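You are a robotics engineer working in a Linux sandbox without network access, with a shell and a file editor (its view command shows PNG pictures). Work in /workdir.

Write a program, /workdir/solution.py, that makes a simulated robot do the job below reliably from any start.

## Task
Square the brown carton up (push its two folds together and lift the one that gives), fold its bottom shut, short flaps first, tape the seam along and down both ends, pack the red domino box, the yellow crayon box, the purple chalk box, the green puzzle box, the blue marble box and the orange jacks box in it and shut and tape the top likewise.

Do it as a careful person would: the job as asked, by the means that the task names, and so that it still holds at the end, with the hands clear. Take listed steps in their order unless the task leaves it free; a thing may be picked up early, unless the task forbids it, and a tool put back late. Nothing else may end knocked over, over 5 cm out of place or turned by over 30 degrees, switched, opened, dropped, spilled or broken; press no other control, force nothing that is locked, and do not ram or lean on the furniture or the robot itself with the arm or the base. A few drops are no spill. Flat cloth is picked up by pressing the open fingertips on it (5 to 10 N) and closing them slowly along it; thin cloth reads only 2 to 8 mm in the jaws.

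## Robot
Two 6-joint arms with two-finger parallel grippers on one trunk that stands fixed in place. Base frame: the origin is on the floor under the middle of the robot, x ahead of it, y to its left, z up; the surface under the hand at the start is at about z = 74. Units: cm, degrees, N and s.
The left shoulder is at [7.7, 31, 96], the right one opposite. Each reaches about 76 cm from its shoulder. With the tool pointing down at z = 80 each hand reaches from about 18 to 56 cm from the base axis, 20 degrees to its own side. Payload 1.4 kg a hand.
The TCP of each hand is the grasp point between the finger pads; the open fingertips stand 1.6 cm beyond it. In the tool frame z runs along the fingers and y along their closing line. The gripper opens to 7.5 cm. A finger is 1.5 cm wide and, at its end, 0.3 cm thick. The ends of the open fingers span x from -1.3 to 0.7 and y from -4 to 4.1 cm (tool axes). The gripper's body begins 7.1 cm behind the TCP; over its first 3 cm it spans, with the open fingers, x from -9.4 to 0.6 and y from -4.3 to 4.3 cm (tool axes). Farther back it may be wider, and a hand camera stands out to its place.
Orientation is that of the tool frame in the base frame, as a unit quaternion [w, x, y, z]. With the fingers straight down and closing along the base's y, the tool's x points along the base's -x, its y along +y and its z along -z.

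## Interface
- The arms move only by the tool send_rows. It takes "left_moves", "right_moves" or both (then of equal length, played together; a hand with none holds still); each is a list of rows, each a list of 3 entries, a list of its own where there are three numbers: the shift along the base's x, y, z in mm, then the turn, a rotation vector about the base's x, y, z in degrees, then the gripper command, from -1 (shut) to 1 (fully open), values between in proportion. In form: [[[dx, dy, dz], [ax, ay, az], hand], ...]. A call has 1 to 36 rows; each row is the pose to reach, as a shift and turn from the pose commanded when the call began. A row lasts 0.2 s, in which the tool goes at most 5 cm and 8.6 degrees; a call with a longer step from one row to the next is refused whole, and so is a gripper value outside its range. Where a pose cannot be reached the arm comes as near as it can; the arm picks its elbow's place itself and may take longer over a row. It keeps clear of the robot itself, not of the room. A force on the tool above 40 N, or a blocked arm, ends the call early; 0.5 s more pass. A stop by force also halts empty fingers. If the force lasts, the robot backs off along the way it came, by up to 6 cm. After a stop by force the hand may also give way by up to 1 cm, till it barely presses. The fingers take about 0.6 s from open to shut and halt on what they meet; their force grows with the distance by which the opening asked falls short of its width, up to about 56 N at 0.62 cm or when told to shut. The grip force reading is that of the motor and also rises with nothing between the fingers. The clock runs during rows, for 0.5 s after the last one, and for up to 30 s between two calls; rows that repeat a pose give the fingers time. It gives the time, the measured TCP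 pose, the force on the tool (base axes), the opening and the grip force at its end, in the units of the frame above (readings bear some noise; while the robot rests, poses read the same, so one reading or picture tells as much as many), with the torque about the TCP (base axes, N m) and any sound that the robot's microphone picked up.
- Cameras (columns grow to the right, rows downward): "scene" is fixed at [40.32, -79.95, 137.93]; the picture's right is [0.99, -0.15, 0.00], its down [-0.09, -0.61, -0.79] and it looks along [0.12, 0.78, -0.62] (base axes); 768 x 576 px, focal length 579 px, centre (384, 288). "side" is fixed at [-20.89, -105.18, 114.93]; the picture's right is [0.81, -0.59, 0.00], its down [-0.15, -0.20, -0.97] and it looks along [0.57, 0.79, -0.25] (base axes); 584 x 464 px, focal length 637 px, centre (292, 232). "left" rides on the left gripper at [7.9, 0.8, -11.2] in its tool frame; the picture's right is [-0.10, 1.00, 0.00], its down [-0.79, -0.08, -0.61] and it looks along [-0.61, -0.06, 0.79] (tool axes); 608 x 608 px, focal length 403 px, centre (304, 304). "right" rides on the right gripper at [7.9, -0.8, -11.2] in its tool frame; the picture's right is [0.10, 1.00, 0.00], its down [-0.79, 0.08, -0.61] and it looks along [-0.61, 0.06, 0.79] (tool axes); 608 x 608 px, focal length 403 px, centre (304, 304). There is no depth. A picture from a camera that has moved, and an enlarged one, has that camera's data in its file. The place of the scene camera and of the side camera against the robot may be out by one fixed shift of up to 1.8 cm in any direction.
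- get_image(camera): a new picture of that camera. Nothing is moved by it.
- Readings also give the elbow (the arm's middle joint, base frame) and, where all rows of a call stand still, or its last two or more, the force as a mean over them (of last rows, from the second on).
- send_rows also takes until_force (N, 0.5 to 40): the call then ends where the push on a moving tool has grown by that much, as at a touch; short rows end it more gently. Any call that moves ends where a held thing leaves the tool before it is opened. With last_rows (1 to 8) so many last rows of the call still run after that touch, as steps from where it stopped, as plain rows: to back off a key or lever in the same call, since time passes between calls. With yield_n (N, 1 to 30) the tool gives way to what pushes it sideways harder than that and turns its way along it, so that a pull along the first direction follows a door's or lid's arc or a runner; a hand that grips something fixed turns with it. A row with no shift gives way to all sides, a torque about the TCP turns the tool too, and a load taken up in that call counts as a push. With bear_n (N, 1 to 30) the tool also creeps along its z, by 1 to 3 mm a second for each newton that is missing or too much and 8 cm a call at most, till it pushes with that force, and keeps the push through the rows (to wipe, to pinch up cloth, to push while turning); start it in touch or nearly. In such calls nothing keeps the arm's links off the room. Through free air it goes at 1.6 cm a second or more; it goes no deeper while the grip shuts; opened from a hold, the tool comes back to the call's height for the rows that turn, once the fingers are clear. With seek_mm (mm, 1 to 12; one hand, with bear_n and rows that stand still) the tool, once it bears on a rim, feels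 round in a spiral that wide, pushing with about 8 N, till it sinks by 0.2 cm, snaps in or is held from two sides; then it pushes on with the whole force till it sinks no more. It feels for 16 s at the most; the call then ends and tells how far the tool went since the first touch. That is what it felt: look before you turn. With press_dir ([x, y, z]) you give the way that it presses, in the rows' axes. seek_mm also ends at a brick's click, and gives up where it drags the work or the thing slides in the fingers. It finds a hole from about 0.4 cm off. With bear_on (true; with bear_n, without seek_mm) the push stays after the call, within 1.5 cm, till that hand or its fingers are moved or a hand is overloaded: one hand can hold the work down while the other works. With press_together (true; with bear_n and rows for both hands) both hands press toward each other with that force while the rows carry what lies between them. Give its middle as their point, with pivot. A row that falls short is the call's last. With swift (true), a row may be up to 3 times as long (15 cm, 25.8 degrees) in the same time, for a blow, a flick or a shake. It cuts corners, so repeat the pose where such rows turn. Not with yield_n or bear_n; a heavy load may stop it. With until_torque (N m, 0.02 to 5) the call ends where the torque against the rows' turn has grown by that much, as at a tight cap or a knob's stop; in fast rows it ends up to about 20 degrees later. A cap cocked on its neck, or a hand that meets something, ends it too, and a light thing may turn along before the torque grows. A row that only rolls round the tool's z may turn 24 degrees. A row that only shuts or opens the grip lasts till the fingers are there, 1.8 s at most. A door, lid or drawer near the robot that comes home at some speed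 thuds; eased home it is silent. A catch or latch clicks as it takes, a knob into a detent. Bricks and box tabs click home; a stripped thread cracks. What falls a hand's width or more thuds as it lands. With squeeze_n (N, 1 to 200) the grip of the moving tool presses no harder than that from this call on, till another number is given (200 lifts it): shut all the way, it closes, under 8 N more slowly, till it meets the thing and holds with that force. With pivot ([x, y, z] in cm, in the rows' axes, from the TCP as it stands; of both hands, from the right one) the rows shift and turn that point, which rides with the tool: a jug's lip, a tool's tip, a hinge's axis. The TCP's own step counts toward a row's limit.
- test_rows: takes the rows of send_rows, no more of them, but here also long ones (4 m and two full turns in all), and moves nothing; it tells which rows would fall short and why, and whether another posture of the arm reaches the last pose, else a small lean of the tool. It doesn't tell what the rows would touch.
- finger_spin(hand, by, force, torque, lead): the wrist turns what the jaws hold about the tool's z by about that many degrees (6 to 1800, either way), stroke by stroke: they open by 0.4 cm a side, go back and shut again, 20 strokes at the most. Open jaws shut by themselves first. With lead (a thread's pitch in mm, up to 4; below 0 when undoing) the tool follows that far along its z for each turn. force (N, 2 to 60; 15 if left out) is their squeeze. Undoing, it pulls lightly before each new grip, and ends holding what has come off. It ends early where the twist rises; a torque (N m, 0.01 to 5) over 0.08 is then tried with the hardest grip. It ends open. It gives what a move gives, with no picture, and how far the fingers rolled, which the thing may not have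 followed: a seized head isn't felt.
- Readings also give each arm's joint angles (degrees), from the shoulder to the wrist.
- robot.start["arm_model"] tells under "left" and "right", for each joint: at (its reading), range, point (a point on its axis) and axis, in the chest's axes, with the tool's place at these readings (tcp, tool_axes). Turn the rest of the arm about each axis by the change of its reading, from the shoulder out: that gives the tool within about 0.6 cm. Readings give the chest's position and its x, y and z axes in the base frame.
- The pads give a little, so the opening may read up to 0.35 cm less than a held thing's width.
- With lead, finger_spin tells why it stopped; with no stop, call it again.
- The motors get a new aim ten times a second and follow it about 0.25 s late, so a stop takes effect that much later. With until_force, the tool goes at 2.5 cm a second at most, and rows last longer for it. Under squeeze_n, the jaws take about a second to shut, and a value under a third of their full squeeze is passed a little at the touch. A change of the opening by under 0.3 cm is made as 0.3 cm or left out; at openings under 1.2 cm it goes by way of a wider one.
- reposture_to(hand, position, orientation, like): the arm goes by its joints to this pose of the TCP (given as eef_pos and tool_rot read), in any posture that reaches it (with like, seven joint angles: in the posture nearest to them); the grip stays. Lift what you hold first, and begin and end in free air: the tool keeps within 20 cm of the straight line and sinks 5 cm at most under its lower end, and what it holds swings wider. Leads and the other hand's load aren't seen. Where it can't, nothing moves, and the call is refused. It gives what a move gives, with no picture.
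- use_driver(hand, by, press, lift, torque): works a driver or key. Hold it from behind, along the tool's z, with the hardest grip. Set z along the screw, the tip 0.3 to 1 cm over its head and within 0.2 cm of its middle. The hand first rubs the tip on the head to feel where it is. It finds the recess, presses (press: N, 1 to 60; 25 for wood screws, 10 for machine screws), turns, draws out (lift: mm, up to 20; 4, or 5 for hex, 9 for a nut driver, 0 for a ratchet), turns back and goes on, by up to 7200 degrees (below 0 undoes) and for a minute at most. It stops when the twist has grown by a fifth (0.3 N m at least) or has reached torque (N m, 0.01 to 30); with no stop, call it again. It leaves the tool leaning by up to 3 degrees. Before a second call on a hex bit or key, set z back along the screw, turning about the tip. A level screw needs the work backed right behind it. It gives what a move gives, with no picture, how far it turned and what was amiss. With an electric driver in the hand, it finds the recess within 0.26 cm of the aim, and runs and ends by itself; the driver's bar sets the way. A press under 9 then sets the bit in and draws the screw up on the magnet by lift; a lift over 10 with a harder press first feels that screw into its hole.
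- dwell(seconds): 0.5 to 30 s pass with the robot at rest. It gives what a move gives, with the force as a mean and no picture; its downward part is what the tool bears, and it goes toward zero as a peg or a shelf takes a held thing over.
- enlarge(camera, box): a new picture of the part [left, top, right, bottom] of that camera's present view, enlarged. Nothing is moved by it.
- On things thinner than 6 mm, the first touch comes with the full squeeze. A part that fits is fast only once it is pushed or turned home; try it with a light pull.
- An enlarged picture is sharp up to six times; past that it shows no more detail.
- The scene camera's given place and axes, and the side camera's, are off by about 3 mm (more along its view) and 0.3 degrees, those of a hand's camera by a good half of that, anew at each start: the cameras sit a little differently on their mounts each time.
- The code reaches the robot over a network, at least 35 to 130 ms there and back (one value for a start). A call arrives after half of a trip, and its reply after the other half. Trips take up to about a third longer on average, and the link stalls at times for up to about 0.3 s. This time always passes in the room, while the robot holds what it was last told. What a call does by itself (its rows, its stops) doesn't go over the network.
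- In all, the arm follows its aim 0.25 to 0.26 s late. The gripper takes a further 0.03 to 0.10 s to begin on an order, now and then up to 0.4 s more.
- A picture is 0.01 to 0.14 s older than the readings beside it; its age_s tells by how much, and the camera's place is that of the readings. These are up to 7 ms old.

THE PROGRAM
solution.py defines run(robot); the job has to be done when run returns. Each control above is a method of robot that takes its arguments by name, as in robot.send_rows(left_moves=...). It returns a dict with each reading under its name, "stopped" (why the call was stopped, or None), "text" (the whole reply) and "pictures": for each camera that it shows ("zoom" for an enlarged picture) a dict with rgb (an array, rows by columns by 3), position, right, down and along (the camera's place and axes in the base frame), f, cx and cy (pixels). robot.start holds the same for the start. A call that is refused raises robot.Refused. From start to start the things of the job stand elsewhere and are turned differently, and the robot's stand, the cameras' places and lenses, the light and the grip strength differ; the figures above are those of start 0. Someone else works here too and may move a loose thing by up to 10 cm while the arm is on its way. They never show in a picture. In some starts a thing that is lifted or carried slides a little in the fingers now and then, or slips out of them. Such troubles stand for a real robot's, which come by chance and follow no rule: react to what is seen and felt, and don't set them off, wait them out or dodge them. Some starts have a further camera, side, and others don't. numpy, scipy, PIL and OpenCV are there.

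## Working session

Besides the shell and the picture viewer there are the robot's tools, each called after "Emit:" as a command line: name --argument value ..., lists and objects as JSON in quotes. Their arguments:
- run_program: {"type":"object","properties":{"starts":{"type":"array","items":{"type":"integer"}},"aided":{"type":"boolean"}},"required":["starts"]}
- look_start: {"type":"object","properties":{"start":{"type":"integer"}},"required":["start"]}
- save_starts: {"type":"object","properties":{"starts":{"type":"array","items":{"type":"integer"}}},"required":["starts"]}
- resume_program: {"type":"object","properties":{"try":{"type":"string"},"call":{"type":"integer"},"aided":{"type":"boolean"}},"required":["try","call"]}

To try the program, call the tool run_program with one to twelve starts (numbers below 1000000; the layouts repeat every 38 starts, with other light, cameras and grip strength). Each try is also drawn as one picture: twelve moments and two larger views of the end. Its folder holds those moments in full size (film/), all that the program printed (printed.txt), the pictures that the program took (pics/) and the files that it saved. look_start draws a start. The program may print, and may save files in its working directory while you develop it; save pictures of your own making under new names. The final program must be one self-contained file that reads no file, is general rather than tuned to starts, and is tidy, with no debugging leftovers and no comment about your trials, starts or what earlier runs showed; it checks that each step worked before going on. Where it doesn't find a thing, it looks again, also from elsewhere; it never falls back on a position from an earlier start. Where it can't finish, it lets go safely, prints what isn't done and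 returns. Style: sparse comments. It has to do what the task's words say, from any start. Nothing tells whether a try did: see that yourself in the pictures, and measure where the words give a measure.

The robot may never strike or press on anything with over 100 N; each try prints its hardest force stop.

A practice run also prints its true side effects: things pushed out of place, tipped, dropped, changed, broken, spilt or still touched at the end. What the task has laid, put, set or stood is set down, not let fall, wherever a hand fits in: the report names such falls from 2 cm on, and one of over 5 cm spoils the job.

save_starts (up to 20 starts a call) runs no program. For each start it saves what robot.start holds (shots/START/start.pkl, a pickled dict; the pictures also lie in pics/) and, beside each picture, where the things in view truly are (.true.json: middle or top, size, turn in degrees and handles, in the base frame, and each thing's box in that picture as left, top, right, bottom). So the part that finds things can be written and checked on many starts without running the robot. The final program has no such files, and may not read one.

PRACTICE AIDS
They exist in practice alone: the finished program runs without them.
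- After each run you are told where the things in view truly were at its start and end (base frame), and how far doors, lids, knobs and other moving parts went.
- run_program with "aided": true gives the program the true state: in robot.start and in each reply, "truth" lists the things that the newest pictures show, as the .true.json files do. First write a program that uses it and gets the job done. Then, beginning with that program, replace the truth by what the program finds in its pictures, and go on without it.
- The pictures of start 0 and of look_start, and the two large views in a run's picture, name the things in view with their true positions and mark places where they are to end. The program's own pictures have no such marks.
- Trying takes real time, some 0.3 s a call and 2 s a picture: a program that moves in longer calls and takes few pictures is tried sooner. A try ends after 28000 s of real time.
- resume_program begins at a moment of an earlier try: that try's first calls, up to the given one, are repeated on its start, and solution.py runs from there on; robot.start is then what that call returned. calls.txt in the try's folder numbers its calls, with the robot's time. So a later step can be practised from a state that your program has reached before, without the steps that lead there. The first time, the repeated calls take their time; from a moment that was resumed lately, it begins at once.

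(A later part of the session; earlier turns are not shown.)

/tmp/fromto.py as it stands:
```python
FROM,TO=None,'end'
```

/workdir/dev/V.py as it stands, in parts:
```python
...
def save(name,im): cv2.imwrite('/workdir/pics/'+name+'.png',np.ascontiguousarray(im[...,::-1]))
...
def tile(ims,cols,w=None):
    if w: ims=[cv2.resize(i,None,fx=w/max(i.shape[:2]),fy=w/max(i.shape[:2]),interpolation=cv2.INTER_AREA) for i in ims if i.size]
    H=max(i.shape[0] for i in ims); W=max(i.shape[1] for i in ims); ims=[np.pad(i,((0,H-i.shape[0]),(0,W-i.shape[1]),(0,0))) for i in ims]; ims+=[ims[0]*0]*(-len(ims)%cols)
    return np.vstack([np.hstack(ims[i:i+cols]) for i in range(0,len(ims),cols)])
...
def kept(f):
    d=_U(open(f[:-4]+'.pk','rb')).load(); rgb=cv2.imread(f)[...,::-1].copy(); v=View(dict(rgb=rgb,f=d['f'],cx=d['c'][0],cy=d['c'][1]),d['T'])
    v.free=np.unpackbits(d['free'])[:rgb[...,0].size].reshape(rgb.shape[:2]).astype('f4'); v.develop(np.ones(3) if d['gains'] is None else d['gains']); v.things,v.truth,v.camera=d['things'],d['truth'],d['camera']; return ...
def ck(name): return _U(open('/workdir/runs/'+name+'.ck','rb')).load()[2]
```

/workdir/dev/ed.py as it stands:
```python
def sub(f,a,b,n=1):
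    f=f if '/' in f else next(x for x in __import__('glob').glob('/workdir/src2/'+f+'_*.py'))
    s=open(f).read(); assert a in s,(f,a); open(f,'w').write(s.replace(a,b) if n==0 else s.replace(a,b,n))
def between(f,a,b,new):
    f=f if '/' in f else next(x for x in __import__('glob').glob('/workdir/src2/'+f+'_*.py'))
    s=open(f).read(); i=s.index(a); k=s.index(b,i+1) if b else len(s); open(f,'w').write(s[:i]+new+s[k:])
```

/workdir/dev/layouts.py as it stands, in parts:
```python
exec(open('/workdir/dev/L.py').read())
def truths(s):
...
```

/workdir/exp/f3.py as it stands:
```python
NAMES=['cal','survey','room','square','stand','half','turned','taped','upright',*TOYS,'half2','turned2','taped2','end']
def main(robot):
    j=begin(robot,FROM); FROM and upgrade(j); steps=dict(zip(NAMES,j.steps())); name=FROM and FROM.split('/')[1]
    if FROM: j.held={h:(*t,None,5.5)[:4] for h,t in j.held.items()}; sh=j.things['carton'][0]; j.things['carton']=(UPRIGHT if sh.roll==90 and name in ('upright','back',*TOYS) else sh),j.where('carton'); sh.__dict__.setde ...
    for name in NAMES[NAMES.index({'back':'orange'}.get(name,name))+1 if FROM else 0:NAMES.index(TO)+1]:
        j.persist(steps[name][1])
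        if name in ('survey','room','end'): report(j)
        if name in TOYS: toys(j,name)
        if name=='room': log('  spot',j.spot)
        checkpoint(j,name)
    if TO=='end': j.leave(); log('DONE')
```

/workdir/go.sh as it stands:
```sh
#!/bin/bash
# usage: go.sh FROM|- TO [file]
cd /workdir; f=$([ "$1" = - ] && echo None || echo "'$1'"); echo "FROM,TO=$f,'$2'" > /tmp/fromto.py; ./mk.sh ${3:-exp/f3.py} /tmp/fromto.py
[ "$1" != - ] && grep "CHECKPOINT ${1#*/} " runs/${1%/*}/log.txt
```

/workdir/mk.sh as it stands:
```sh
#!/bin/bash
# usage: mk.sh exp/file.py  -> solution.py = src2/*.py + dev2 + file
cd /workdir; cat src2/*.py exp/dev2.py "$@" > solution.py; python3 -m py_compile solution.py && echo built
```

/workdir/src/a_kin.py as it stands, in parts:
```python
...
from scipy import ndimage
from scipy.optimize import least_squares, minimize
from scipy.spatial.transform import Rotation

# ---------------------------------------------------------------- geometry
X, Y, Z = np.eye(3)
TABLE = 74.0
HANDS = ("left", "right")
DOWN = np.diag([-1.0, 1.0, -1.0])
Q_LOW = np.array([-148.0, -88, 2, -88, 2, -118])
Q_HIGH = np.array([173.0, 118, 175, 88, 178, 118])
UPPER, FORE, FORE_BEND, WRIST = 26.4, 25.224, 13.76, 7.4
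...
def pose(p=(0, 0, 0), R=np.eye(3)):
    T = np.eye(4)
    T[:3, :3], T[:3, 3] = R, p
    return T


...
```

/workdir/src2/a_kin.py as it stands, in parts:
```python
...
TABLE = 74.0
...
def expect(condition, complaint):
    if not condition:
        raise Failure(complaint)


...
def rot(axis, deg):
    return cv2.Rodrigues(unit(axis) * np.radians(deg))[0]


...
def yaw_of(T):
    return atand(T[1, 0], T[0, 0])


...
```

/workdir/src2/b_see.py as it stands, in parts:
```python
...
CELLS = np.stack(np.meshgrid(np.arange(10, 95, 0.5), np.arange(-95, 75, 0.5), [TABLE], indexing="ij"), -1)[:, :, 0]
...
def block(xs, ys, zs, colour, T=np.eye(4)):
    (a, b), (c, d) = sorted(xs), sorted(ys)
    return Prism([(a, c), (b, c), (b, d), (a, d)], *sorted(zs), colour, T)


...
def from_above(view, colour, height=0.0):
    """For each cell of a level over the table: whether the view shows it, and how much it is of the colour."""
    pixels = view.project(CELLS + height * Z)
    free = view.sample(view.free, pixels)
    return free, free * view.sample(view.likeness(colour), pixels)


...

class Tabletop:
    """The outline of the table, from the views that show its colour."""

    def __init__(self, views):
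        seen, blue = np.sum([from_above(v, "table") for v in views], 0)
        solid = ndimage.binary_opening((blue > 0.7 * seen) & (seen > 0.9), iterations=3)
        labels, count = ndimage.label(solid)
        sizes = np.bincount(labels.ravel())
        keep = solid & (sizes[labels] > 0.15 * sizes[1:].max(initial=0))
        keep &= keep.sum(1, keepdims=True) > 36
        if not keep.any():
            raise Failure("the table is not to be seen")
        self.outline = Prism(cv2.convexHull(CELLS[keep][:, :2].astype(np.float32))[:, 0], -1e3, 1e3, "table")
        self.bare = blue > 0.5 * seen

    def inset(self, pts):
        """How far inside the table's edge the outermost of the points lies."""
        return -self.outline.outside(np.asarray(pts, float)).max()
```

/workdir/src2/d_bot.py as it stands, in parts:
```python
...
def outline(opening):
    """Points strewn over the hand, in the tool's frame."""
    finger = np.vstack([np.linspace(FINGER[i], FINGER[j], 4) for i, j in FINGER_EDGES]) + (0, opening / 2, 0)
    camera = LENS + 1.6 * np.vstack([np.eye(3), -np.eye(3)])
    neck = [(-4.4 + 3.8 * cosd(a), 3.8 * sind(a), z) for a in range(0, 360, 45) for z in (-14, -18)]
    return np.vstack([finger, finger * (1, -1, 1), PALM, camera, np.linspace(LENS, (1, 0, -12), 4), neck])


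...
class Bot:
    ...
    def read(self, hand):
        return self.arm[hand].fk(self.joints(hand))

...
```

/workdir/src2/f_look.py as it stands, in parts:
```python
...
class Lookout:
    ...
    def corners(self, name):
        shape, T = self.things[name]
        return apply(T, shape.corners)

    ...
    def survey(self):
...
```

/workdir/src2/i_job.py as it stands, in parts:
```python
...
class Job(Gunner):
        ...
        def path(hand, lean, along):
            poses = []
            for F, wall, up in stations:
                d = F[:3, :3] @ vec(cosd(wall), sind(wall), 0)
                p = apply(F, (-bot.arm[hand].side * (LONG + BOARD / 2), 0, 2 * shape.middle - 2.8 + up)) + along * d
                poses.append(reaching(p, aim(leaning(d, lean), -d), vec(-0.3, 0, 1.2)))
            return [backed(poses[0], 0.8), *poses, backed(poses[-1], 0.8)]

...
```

View /workdir/pics/a.png

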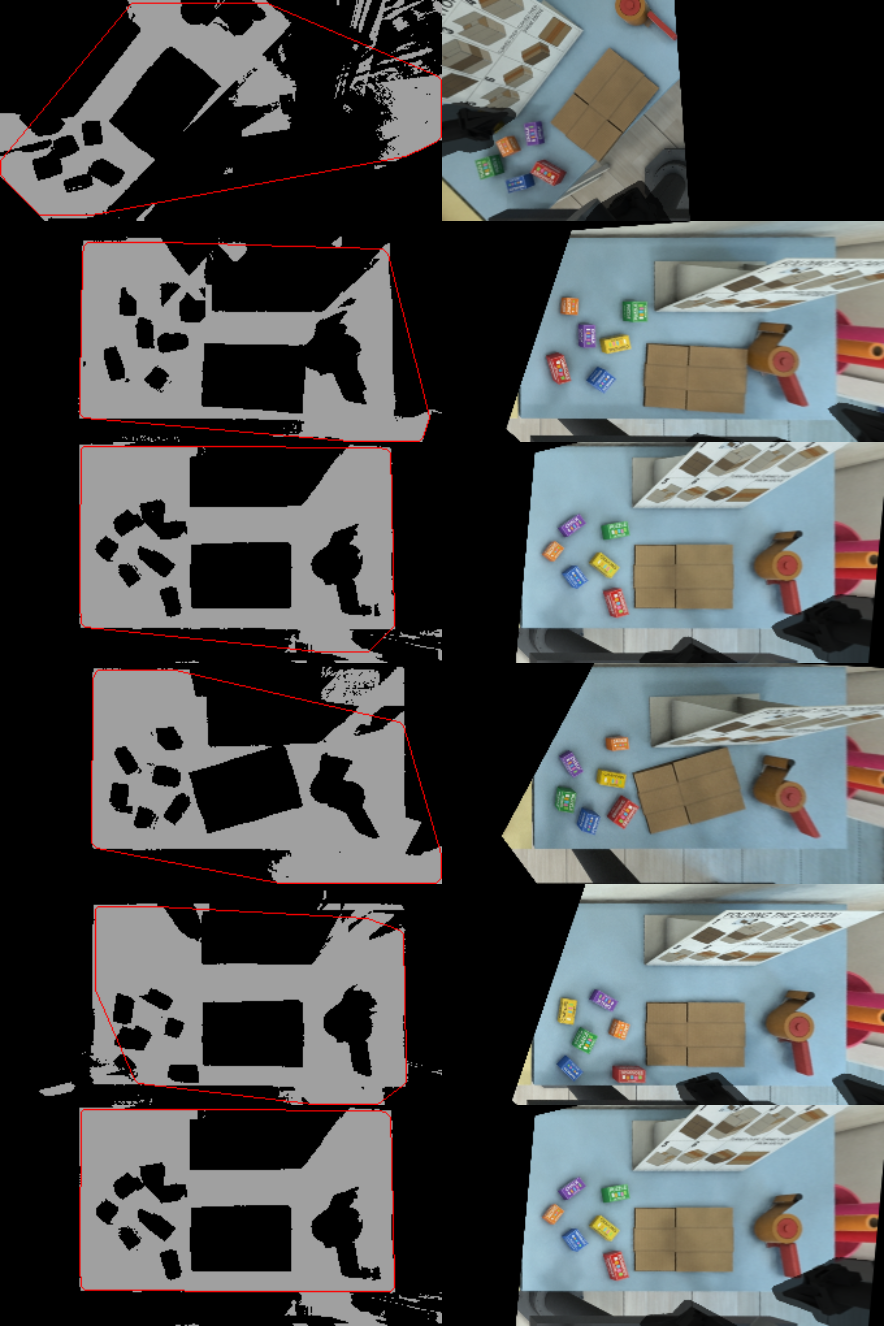

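```bash
cd /workdir && grep -n "\.bare\|table_views\|\.table\b" src2/*.py | cut -c1-170; python3 - <<'EOF'
exec(open('dev/ed.py').read())
between('b','class Tabletop:','    def inset(','''class Tabletop:
    """The table's top: the rectangle along whose rim the views show the table's colour end."""

    def __init__(self, views):
        seen, blue = np.sum([from_above(v, "table") for v in views], 0)
        vote, best = (2 * blue - seen) / np.maximum(seen, 1), (0, None)
        around = np.stack(np.meshgrid(*[np.arange(-73, 73.1, 0.5)] * 2, [0], indexing="ij"), -1)[:, :, 0]
        for yaw in range(-90, 90):
            off = (np.abs(around @ rot(Z, yaw))[..., :2] - TABLE_SIZE / 2).max(-1)
            score = fftconvolve(vote, -np.clip(off, -0.5, 0.5) * (np.abs(off) < 2), "same")
            middle = CELLS[np.unravel_index(score.argmax(), score.shape)]
            best = max(best, (score.max(), pose(middle, rot(Z, yaw))), key=lambda b: b[0])
        expect(best[0] > 300, "the table is not to be seen")
        self.score=best[0]; self.bare=vote>0; self.T=best[1]
        self.outline = block(*np.outer(TABLE_SIZE, (-0.5, 0.5)), (-1e3, 1e3), "table", best[1])

''')
sub('a','from scipy.optimize import least_squares\n','from scipy.optimize import least_squares\nfrom scipy.signal import fftconvolve\n')
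sub('a','TABLE = 74.0\n','TABLE, TABLE_SIZE = 74.0, np.array([70.0, 120.0])\n')
sub('a','Q_HIGH = np.array([173.0, 118, 175,','Q_HIGH = np.array([173.0, 118, 167,')
EOF
cat > /tmp/t1.py <<'EOF'
import sys,glob; sys.path.insert(0,'/workdir/dev')
from V import *
ims=[]; done=set()
for f in sorted(glob.glob('/workdir/runs/1[01]*/survey.ck'))[::-1]:
    r=f[14:-10]; s=r.split('start')[1]
    if s in done and r not in ('102_start13','102_start19'): continue
    done.add(s)
    j=ck(r+'/survey'); fs=sorted(glob.glob(f'/workdir/runs/{r}/s*_survey_*.png'))
    if not fs: continue
    vs=[kept(f) for f in fs]; t0=time.time(); t=Tabletop(j.table_views+vs[:1]+vs[2:]); print(r,round(t.score),t.T[:2,3],round(yaw_of(t.T)),round(time.time()-t0,1),end=' | ')
    im=np.repeat((t.bare*160).astype('u1')[...,None],3,2).copy(); P=t.outline.corners[:4]
    cv2.polylines(im,[np.column_stack([(P[:,1]+95)*2,(P[:,0]-10)*2]).round().astype('i4')],True,(255,0,0))
    ims.append(im[::-1,::-1])
save('a',tile(ims,4))
EOF
python3 /tmp/t1.py
```

```text
src2/b_see.py:294:        self.bare = blue > 0.5 * seen
src2/d_bot.py:96:        self.obstacles, self.gains, self.table = {}, {}, None
src2/d_bot.py:286:                gaps.append(self.table.inset([(arm.fk(q) @ inv(arm.grip))[:3, 3]]) - 3)
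src2/f_look.py:15:        self.things, self.held, self.table_views, self.zones = self.bot.obstacles, {}, [], []
src2/f_look.py:16:        self.table = self.gun_home = None
src2/f_look.py:44:                and (name == "carton" or self.table is None or self.table.inset([p]) > (-4 if name in TOYS else -12))]
src2/f_look.py:52:            if self.table is None and name == "carton":
src2/f_look.py:151:        self.things["carton"], self.table_views = (FLAT, T), views[::2]
src2/f_look.py:161:        self.table = bot.table = Tabletop(self.table_views + [whole] + right + left)
src2/g_hand.py:232:            if self.table.inset(pts) > 1.0 and all(zone.outside(pts).min() > 0.7 for zone in zones):
src2/i_job.py:23:        edge = max(next((x for x in range(10, 50) if self.table.inset([(x, y, TABLE)]) > 0), 32) for y in (-8, -20))
src2/i_job.py:622:        if self.table is None:
117_start37 1293 [ 62.5 -25.5] 1 2.1 | 117_start36 1194 [ 68. -31.] 1 2.1 | 117_start35 1710 [ 58. -31.] -1 2.0 | 117_start34 1176 [ 58.  -21.5] 1 2.3 | 117_start32 1293 [ 63.5 -21. ] -1 1.8 | 117_start31 568 [67.5 30. ] 45 1.6 | 117_start16 1002 [ 53.5 -20.5] -1 1.8 | 117_start0 1392 [ 63.  -20.5] 1 1.8 | 116_start33 1433 [ 62.  -31.5] 1 1.7 | 116_start30 1536 [ 58. -16.] -1 1.8 | 116_start29 1490 [ 54. -21.] 1 1.7 | 116_start28 1030 [ 68.5 -11.5] 1 1.7 | 116_start24 1392 [ 62.5 -11.5] -1 1.7 | 116_start18 1490 [ 64.5 -21.5] -1 1.6 | 116_start12 1234 [ 68. -31.] 1 1.6 | 106_start27 1508 [ 53.  -16.5] -1 1.8 | 106_start26 1361 [ 72.  -25.5] 1 1.7 | 106_start25 1449 [ 62.5 -26. ] -1 1.9 | 106_start23 1326 [ 63. -21.] 1 1.7 | 106_start13 1537 [ 58. -16.] -1 1.8 | 102_start22 1439 [ 63. -21.] -1 1.8 | 102_start21 1428 [ 63.5 -11.5] -1 1.8 | 102_start20 1545 [ 57.5 -21. ] 1 1.6 | 102_start19 1458 [ 52. -21.] -1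 1.5 | 102_start13 1543 [ 57.5 -16. ] -1 1.6 | 102_start10 1511 [ 58. -21.] 0 1.7 | 
```

View /workdir/pics/a.png

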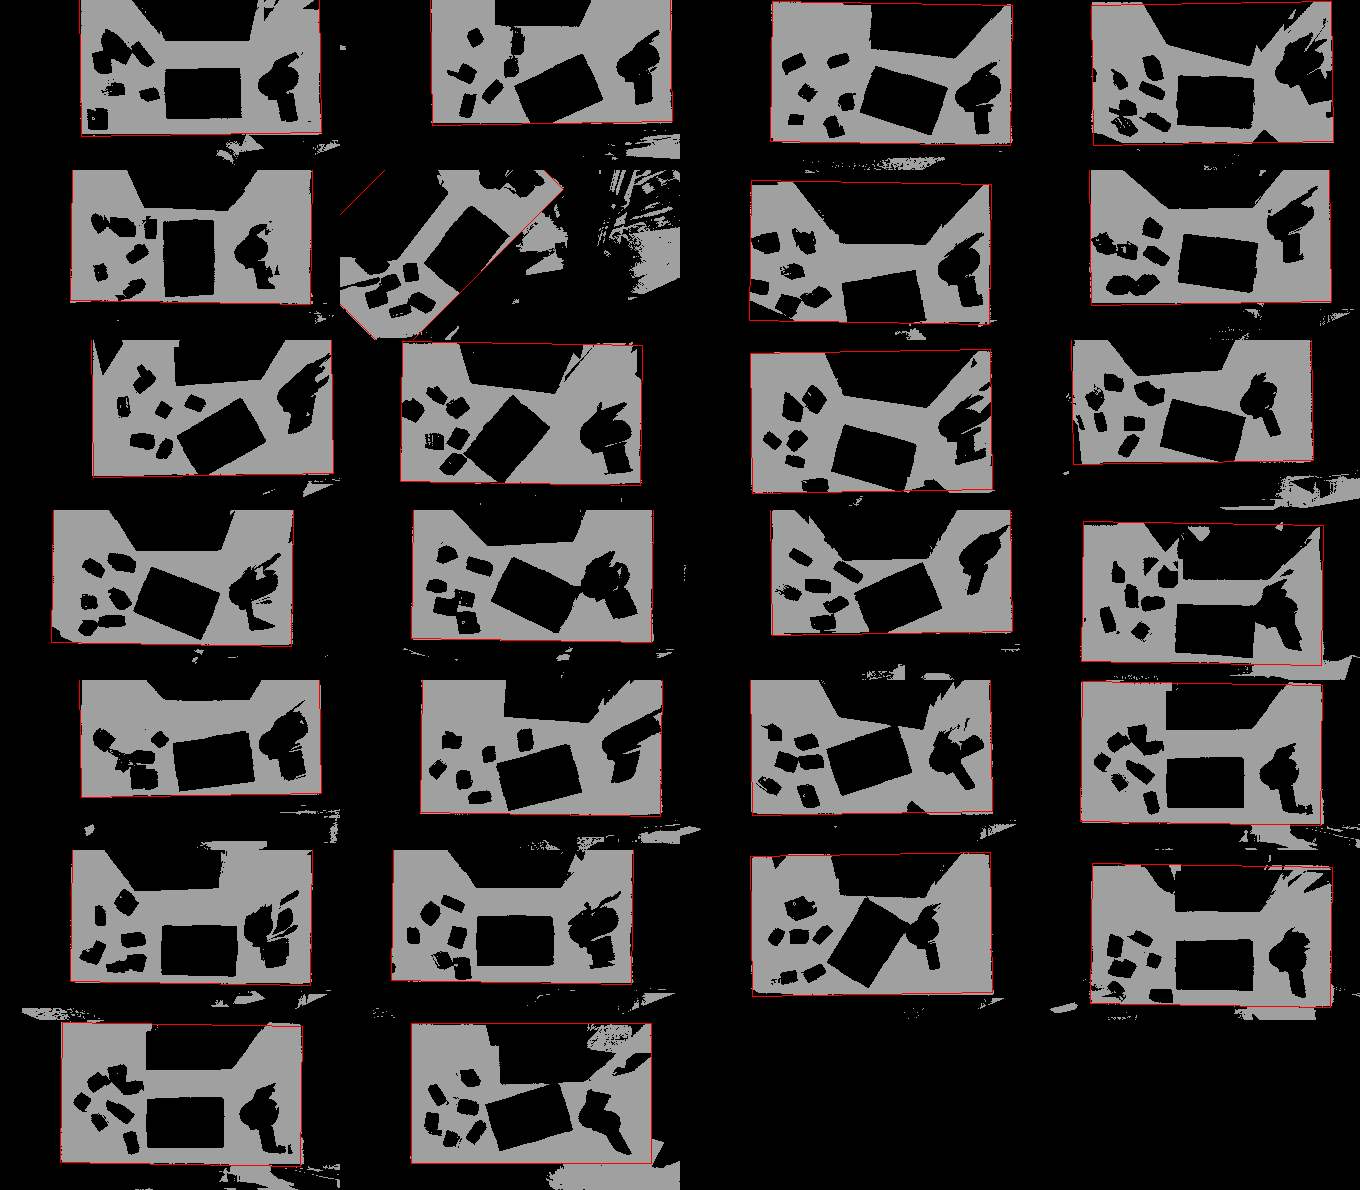

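```bash
cd /workdir && python3 - <<'EOF'
exec(open('dev/ed.py').read())
sub('b','-np.clip(off, -0.5, 0.5) * (np.abs(off) < 2)','-off * np.exp(-off ** 2 / 2)')
EOF
python3 /tmp/t1.py; sed -n 125,266p src2/b_see.py
```

```text
117_start37 1637 [ 62.5 -25.5] 0 1.6 | 117_start36 1524 [ 68. -31.] 0 1.8 | 117_start35 2078 [ 58. -31.] 0 1.8 | 117_start34 1528 [ 58.  -21.5] 0 1.8 | 117_start32 1529 [ 63.5 -21. ] 0 1.8 | 117_start31 669 [67.5 30. ] 45 1.8 | 117_start16 1265 [ 53.5 -20.5] 0 1.8 | 117_start0 1743 [ 63.  -20.5] 0 1.8 | 116_start33 1686 [ 62.  -31.5] 0 1.8 | 116_start30 1871 [ 58. -16.] 0 1.8 | 116_start29 1888 [ 53.5 -21. ] 0 1.9 | 116_start28 1307 [ 68.5 -11.5] 0 1.7 | 116_start24 1633 [ 62.5 -11.5] 0 1.7 | 116_start18 1760 [ 64.  -21.5] 0 1.8 | 116_start12 1531 [ 68. -31.] 0 1.7 | 106_start27 1877 [ 53.5 -16.5] 0 1.8 | 106_start26 1630 [ 72. -26.] 0 1.8 | 106_start25 1796 [ 62.5 -26. ] 0 1.8 | 106_start23 1675 [ 63. -21.] 0 1.5 | 106_start13 1955 [ 58. -16.] 0 1.4 | 102_start22 1759 [ 63. -21.] 0 1.6 | 102_start21 1701 [ 63.5 -11.5] 0 1.6 | 102_start20 1982 [ 57.5 -21. ] 0 1.7 | 102_start19 1831 [ 52. -21.] 0 1.7 | 102_start13 1948 [ 58. -16.] 0 1.7 | 102_start10 1905 [ 58. -21.] 0 1.8 |     def cover(self, pts, radius):
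        """Marks what a convex body hides: the hull of balls about these points."""
        pts = pts[apply(inv(self.T), pts)[:, 2] > 1.0]
        if len(pts):
            ring = radius * np.array([(cosd(a), sind(a), 0) for a in range(0, 360, 45)]) @ self.T[:3, :3].T
            pixels = self.project(pts[:, None] + ring).reshape(-1, 2)
            cv2.fillConvexPoly(self.free, cv2.convexHull(np.clip(pixels, -2e4, 2e4).astype(np.int32)), 0)

    def likeness(self, colour):
        if colour not in self.maps:
            h, s, v = cv2.split(self.hsv)

            def within(hue, spread, low, high, brightest=2.0):
                return np.minimum.reduce([(spread - np.abs(wrap(h - hue))) / 5, (s - low) / 0.08, (high - s) / 0.08,
                                          (v - 0.08) / 0.06, (brightest - v) / 0.08])

            like = (0.22 - v) / 0.08 if colour == "black" else within(*COLOURS[colour])
            if colour == "card":
                like = np.maximum(like, within(*SHADED_CARD))
            self.maps[colour] = np.clip(like + 0.5, 0, 1).astype(np.float32)
        return self.maps[colour]

    def sample(self, image, pixels):
        uv = np.clip(pixels - 0.5, -9, 9999).astype(np.float32).reshape(-1, pixels.shape[-2], 2)
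        out = np.concatenate([cv2.remap(image, part, None, cv2.INTER_LINEAR)
                              for part in np.array_split(uv, len(uv) // 30000 + 1)])
        return out.reshape(pixels.shape[:-1] + image.shape[2:])

    def agreement(self, shape, T, shifts, blur):
        """For each shift of the shape: how well its edges, taken that coarsely, match, and what share shows."""
        p, _, across, outline, colours = shape.seen_from(apply(inv(T), self.T[:3, 3]))
        inner, outer = (self.project(apply(T, p + s * blur * across) + shifts[:, None]) for s in (-1, 1))
        free = self.sample(self.free, inner) * self.sample(self.free, outer)
        step = ((self.sample(self.lab, inner) - self.sample(self.lab, outer)) ** 2).sum(-1)
        score = 0.6 * (step / (step + 50) - 0.5)
        for colour in set(colours[outline]):
            k, like = outline & (colours == colour), self.likeness(colour)
            within = self.sample(like, inner[:, k])
            score[:, k] += within * (1 - self.sample(like, outer[:, k])) + 0.5 * within - 0.6
        return (score * free).sum(1) / len(p), free.mean(1)

    def edges(self, shape, T, reach):
        """Pairs the shape's edge points with the picture's edges, up to reach (cm) away from them."""
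        p, along, across, outline, colours = shape.seen_from(apply(inv(T), self.T[:3, 3]))
        at = self.project(apply(T, p))
        way = self.project(apply(T, p + 0.1 * along)) - at
        way /= np.linalg.norm(way, axis=1, keepdims=True) + 1e-9
        normal = way[:, ::-1] * (1, -1)
        normal *= np.sign(((self.project(apply(T, p + 0.1 * across)) - at) * normal).sum(1))[:, None]
        span = np.maximum(2.0, reach * self.f / np.linalg.norm(apply(T, p) - self.T[:3, 3], axis=1))[:, None]
        half = int(min(span.max(), 40)) + 2
        t = np.arange(-half, half + 1.0)
        line = at[:, None] + t[:, None] * normal[:, None]
        profile = sum(self.sample(self.lab, line + k * way[:, None]) for k in (-2, 0, 2)) / 3
        slope = np.linalg.norm(np.gradient(profile, axis=1), axis=2)
        peak = (slope > np.roll(slope, 1, 1)) & (slope >= np.roll(slope, -1, 1)) & (np.abs(t) <= span)
        merit = np.where(peak, slope / (slope + 3) * np.exp(-1.5 * (t / span) ** 2), 0)
        for colour in set(colours[outline]):
            k = outline & (colours == colour)
            own = self.sample(self.likeness(colour), line[k]) * profile[k, :, 0]
            merit[k] *= np.where(np.roll(own, 2, 1) > np.roll(own, -2, 1) + 1, 1, 0.25)
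        i, k = np.arange(len(p)), np.clip(merit.argmax(1), 1, 2 * half - 1)
        a, b, c = slope[i, k - 1], slope[i, k], slope[i, k + 1]
        found = at + (t[k] + np.clip((a - c) / (2 * (a - 2 * b + c) - 1e-9), -0.5, 0.5))[:, None] * normal
        clear = (self.sample(self.free, at) > 0.99) & (self.sample(self.free, found) > 0.99)
        good = clear & (merit[i, k] > 0) & (b > 1.0)
        return p[good], found[good], normal[good], int(clear.sum())


def robust_fit(residuals, x, scale, prior=None):
    """Gauss-Newton steps that give little heed to far outliers."""
    for _ in range(4):
        r = residuals(x)
        J = np.column_stack([(residuals(x + d) - r) / 1e-3 for d in 1e-3 * np.eye(len(x))])
        w = 1 / (1 + (r / scale) ** 2) ** 2
        H, g = J.T @ (J * w[:, None]) + 1e-3 * np.eye(len(x)), J.T @ (w * r)
        if prior is not None:
            H, g = H + np.diag(prior ** -2.0), g + x * prior ** -2.0
        x = x - np.linalg.solve(H, g)
    return x, H


def slid(T, x):
    """The pose after a slide over the table: along x, along y, and a turn about its own origin."""
    return pose(T[:3, 3] + (x[0], x[1], 0), rot(Z, x[2]) @ T[:3, :3])


def floated(T, x):
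    return shifted(slid(T, x), x[3] * Z)


class Sighting:
    """A pose of a shape, with the number of its edge points in sight, the share that fits and its doubt in cm."""

    def __init__(self, views, shape, T, reaches=(0.8, 0.5, 0.3, 0.2), move=slid, doubt=(3.0, 3.0, 30.0)):
        x = np.zeros(len(doubt))
        for reach in reaches:
            pairs = [(v, *v.edges(shape, move(T, x), reach)) for v in views]
            scales = [np.linalg.norm(v.T[:3, 3] - T[:3, 3]) / v.f for v in views]

            def misses(x):
                U = move(T, x)
                return np.concatenate([((v.project(apply(U, p)) - at) * n).sum(1) * scale
                                       for (v, p, at, n, _), scale in zip(pairs, scales)])

            x, H = robust_fit(misses, x, reach / 2, np.array(doubt) * 8)
        self.shape, self.T, self.count = shape, move(T, x), sum(pair[4] for pair in pairs)
        self.share = (np.abs(misses(x)) < 0.2).sum() / max(self.count, 1)
        self.doubt = 0.4 * np.sqrt(np.diag(np.linalg.inv(H))[:2].sum())
        scores = np.array([v.agreement(shape, self.T, np.zeros((1, 3)), 0.35) for v in views])[..., 0]
        self.score, self.shown = scores[:, 0].sum() / max(scores[:, 1].sum(), 0.3), scores[:, 1].max()
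        self.merit, self.evidence = self.score + self.share, self.count * (self.share + self.score / 2 - 0.3)
        found = sum(len(v.edges(shape, self.T, 0.35)[0]) for v in views) / max(self.count, 1)
        self.fair = self.count >= 40 and self.doubt < 0.3 and found + self.score > 0.5
        self.sure = self.fair and self.share > 0.55 and self.score > 0.25


def locate(views, shape, guess, reach, turn):
    """Looks for the shape on the table, up to reach (cm) and turn (degrees) from the guess."""
    radius = np.linalg.norm(shape.corners[:, :2], axis=1).max()
    step, poses = float(np.clip(reach / 3, 0.5, min(2.0, radius / 4))), [guess]
    while True:
        pace = np.degrees(1.3 * step / radius)
        grid = step * np.arange(-int(reach / step + 0.5), int(reach / step + 0.5) + 1)
        shifts = np.array([(x, y, 0) for x in grid for y in grid])
        ranked = []
        for T in poses:
            for yaw in pace * np.arange(-int(turn / pace + 0.5), int(turn / pace + 0.5) + 1):
                U = slid(T, (0, 0, yaw))
                score = sum(v.agreement(shape, U, shifts, 0.8 * step)[0] for v in views)
                ranked.append((score.max(), shifted(U, shifts[score.argmax()])))
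        ranked.sort(key=lambda r: -r[0])
        poses = []
        for score, T in ranked:
            apart = all(gap(T, U)[0] > 1.5 * step or gap(T, U)[1] > 2.5 * pace for U in poses)
            if apart and len(poses) < 3 and score >= ranked[0][0] - 0.3 * abs(ranked[0][0]):
                poses.append(T)
        if step <= 0.7:
            return max((Sighting(views, shape, T) for T in poses), key=lambda s: s.merit)
        step, reach, turn = step / 2, step, pace
```

```bash
cd /workdir && python3 - <<'EOF'
exec(open('dev/ed.py').read())
sub('b','''        self.score=best[0]; self.bare=vote>0; self.T=best[1]
''','')
sub('i','''        edge = max(next((x for x in range(10, 50) if self.table.inset([(x, y, TABLE)]) > 0), 32) for y in (-8, -20))
''','''        edge = next((x for x in range(10, 44) if self.table.inset([(x, -8, TABLE), (x, -20, TABLE)]) > 0), None)
        expect(edge, "there is no place on the table that both hands can work at")
''')
EOF
./go.sh - end; ls runs/117_start0/film
```

```text
built
00_0s.png
01_45s.png
02_125s.png
03_199s.png
04_311s.png
05_483s.png
06_745s.png
07_923s.png
08_1139s.png
09_1401s.png
10_1921s.png
11_2132s.png
```

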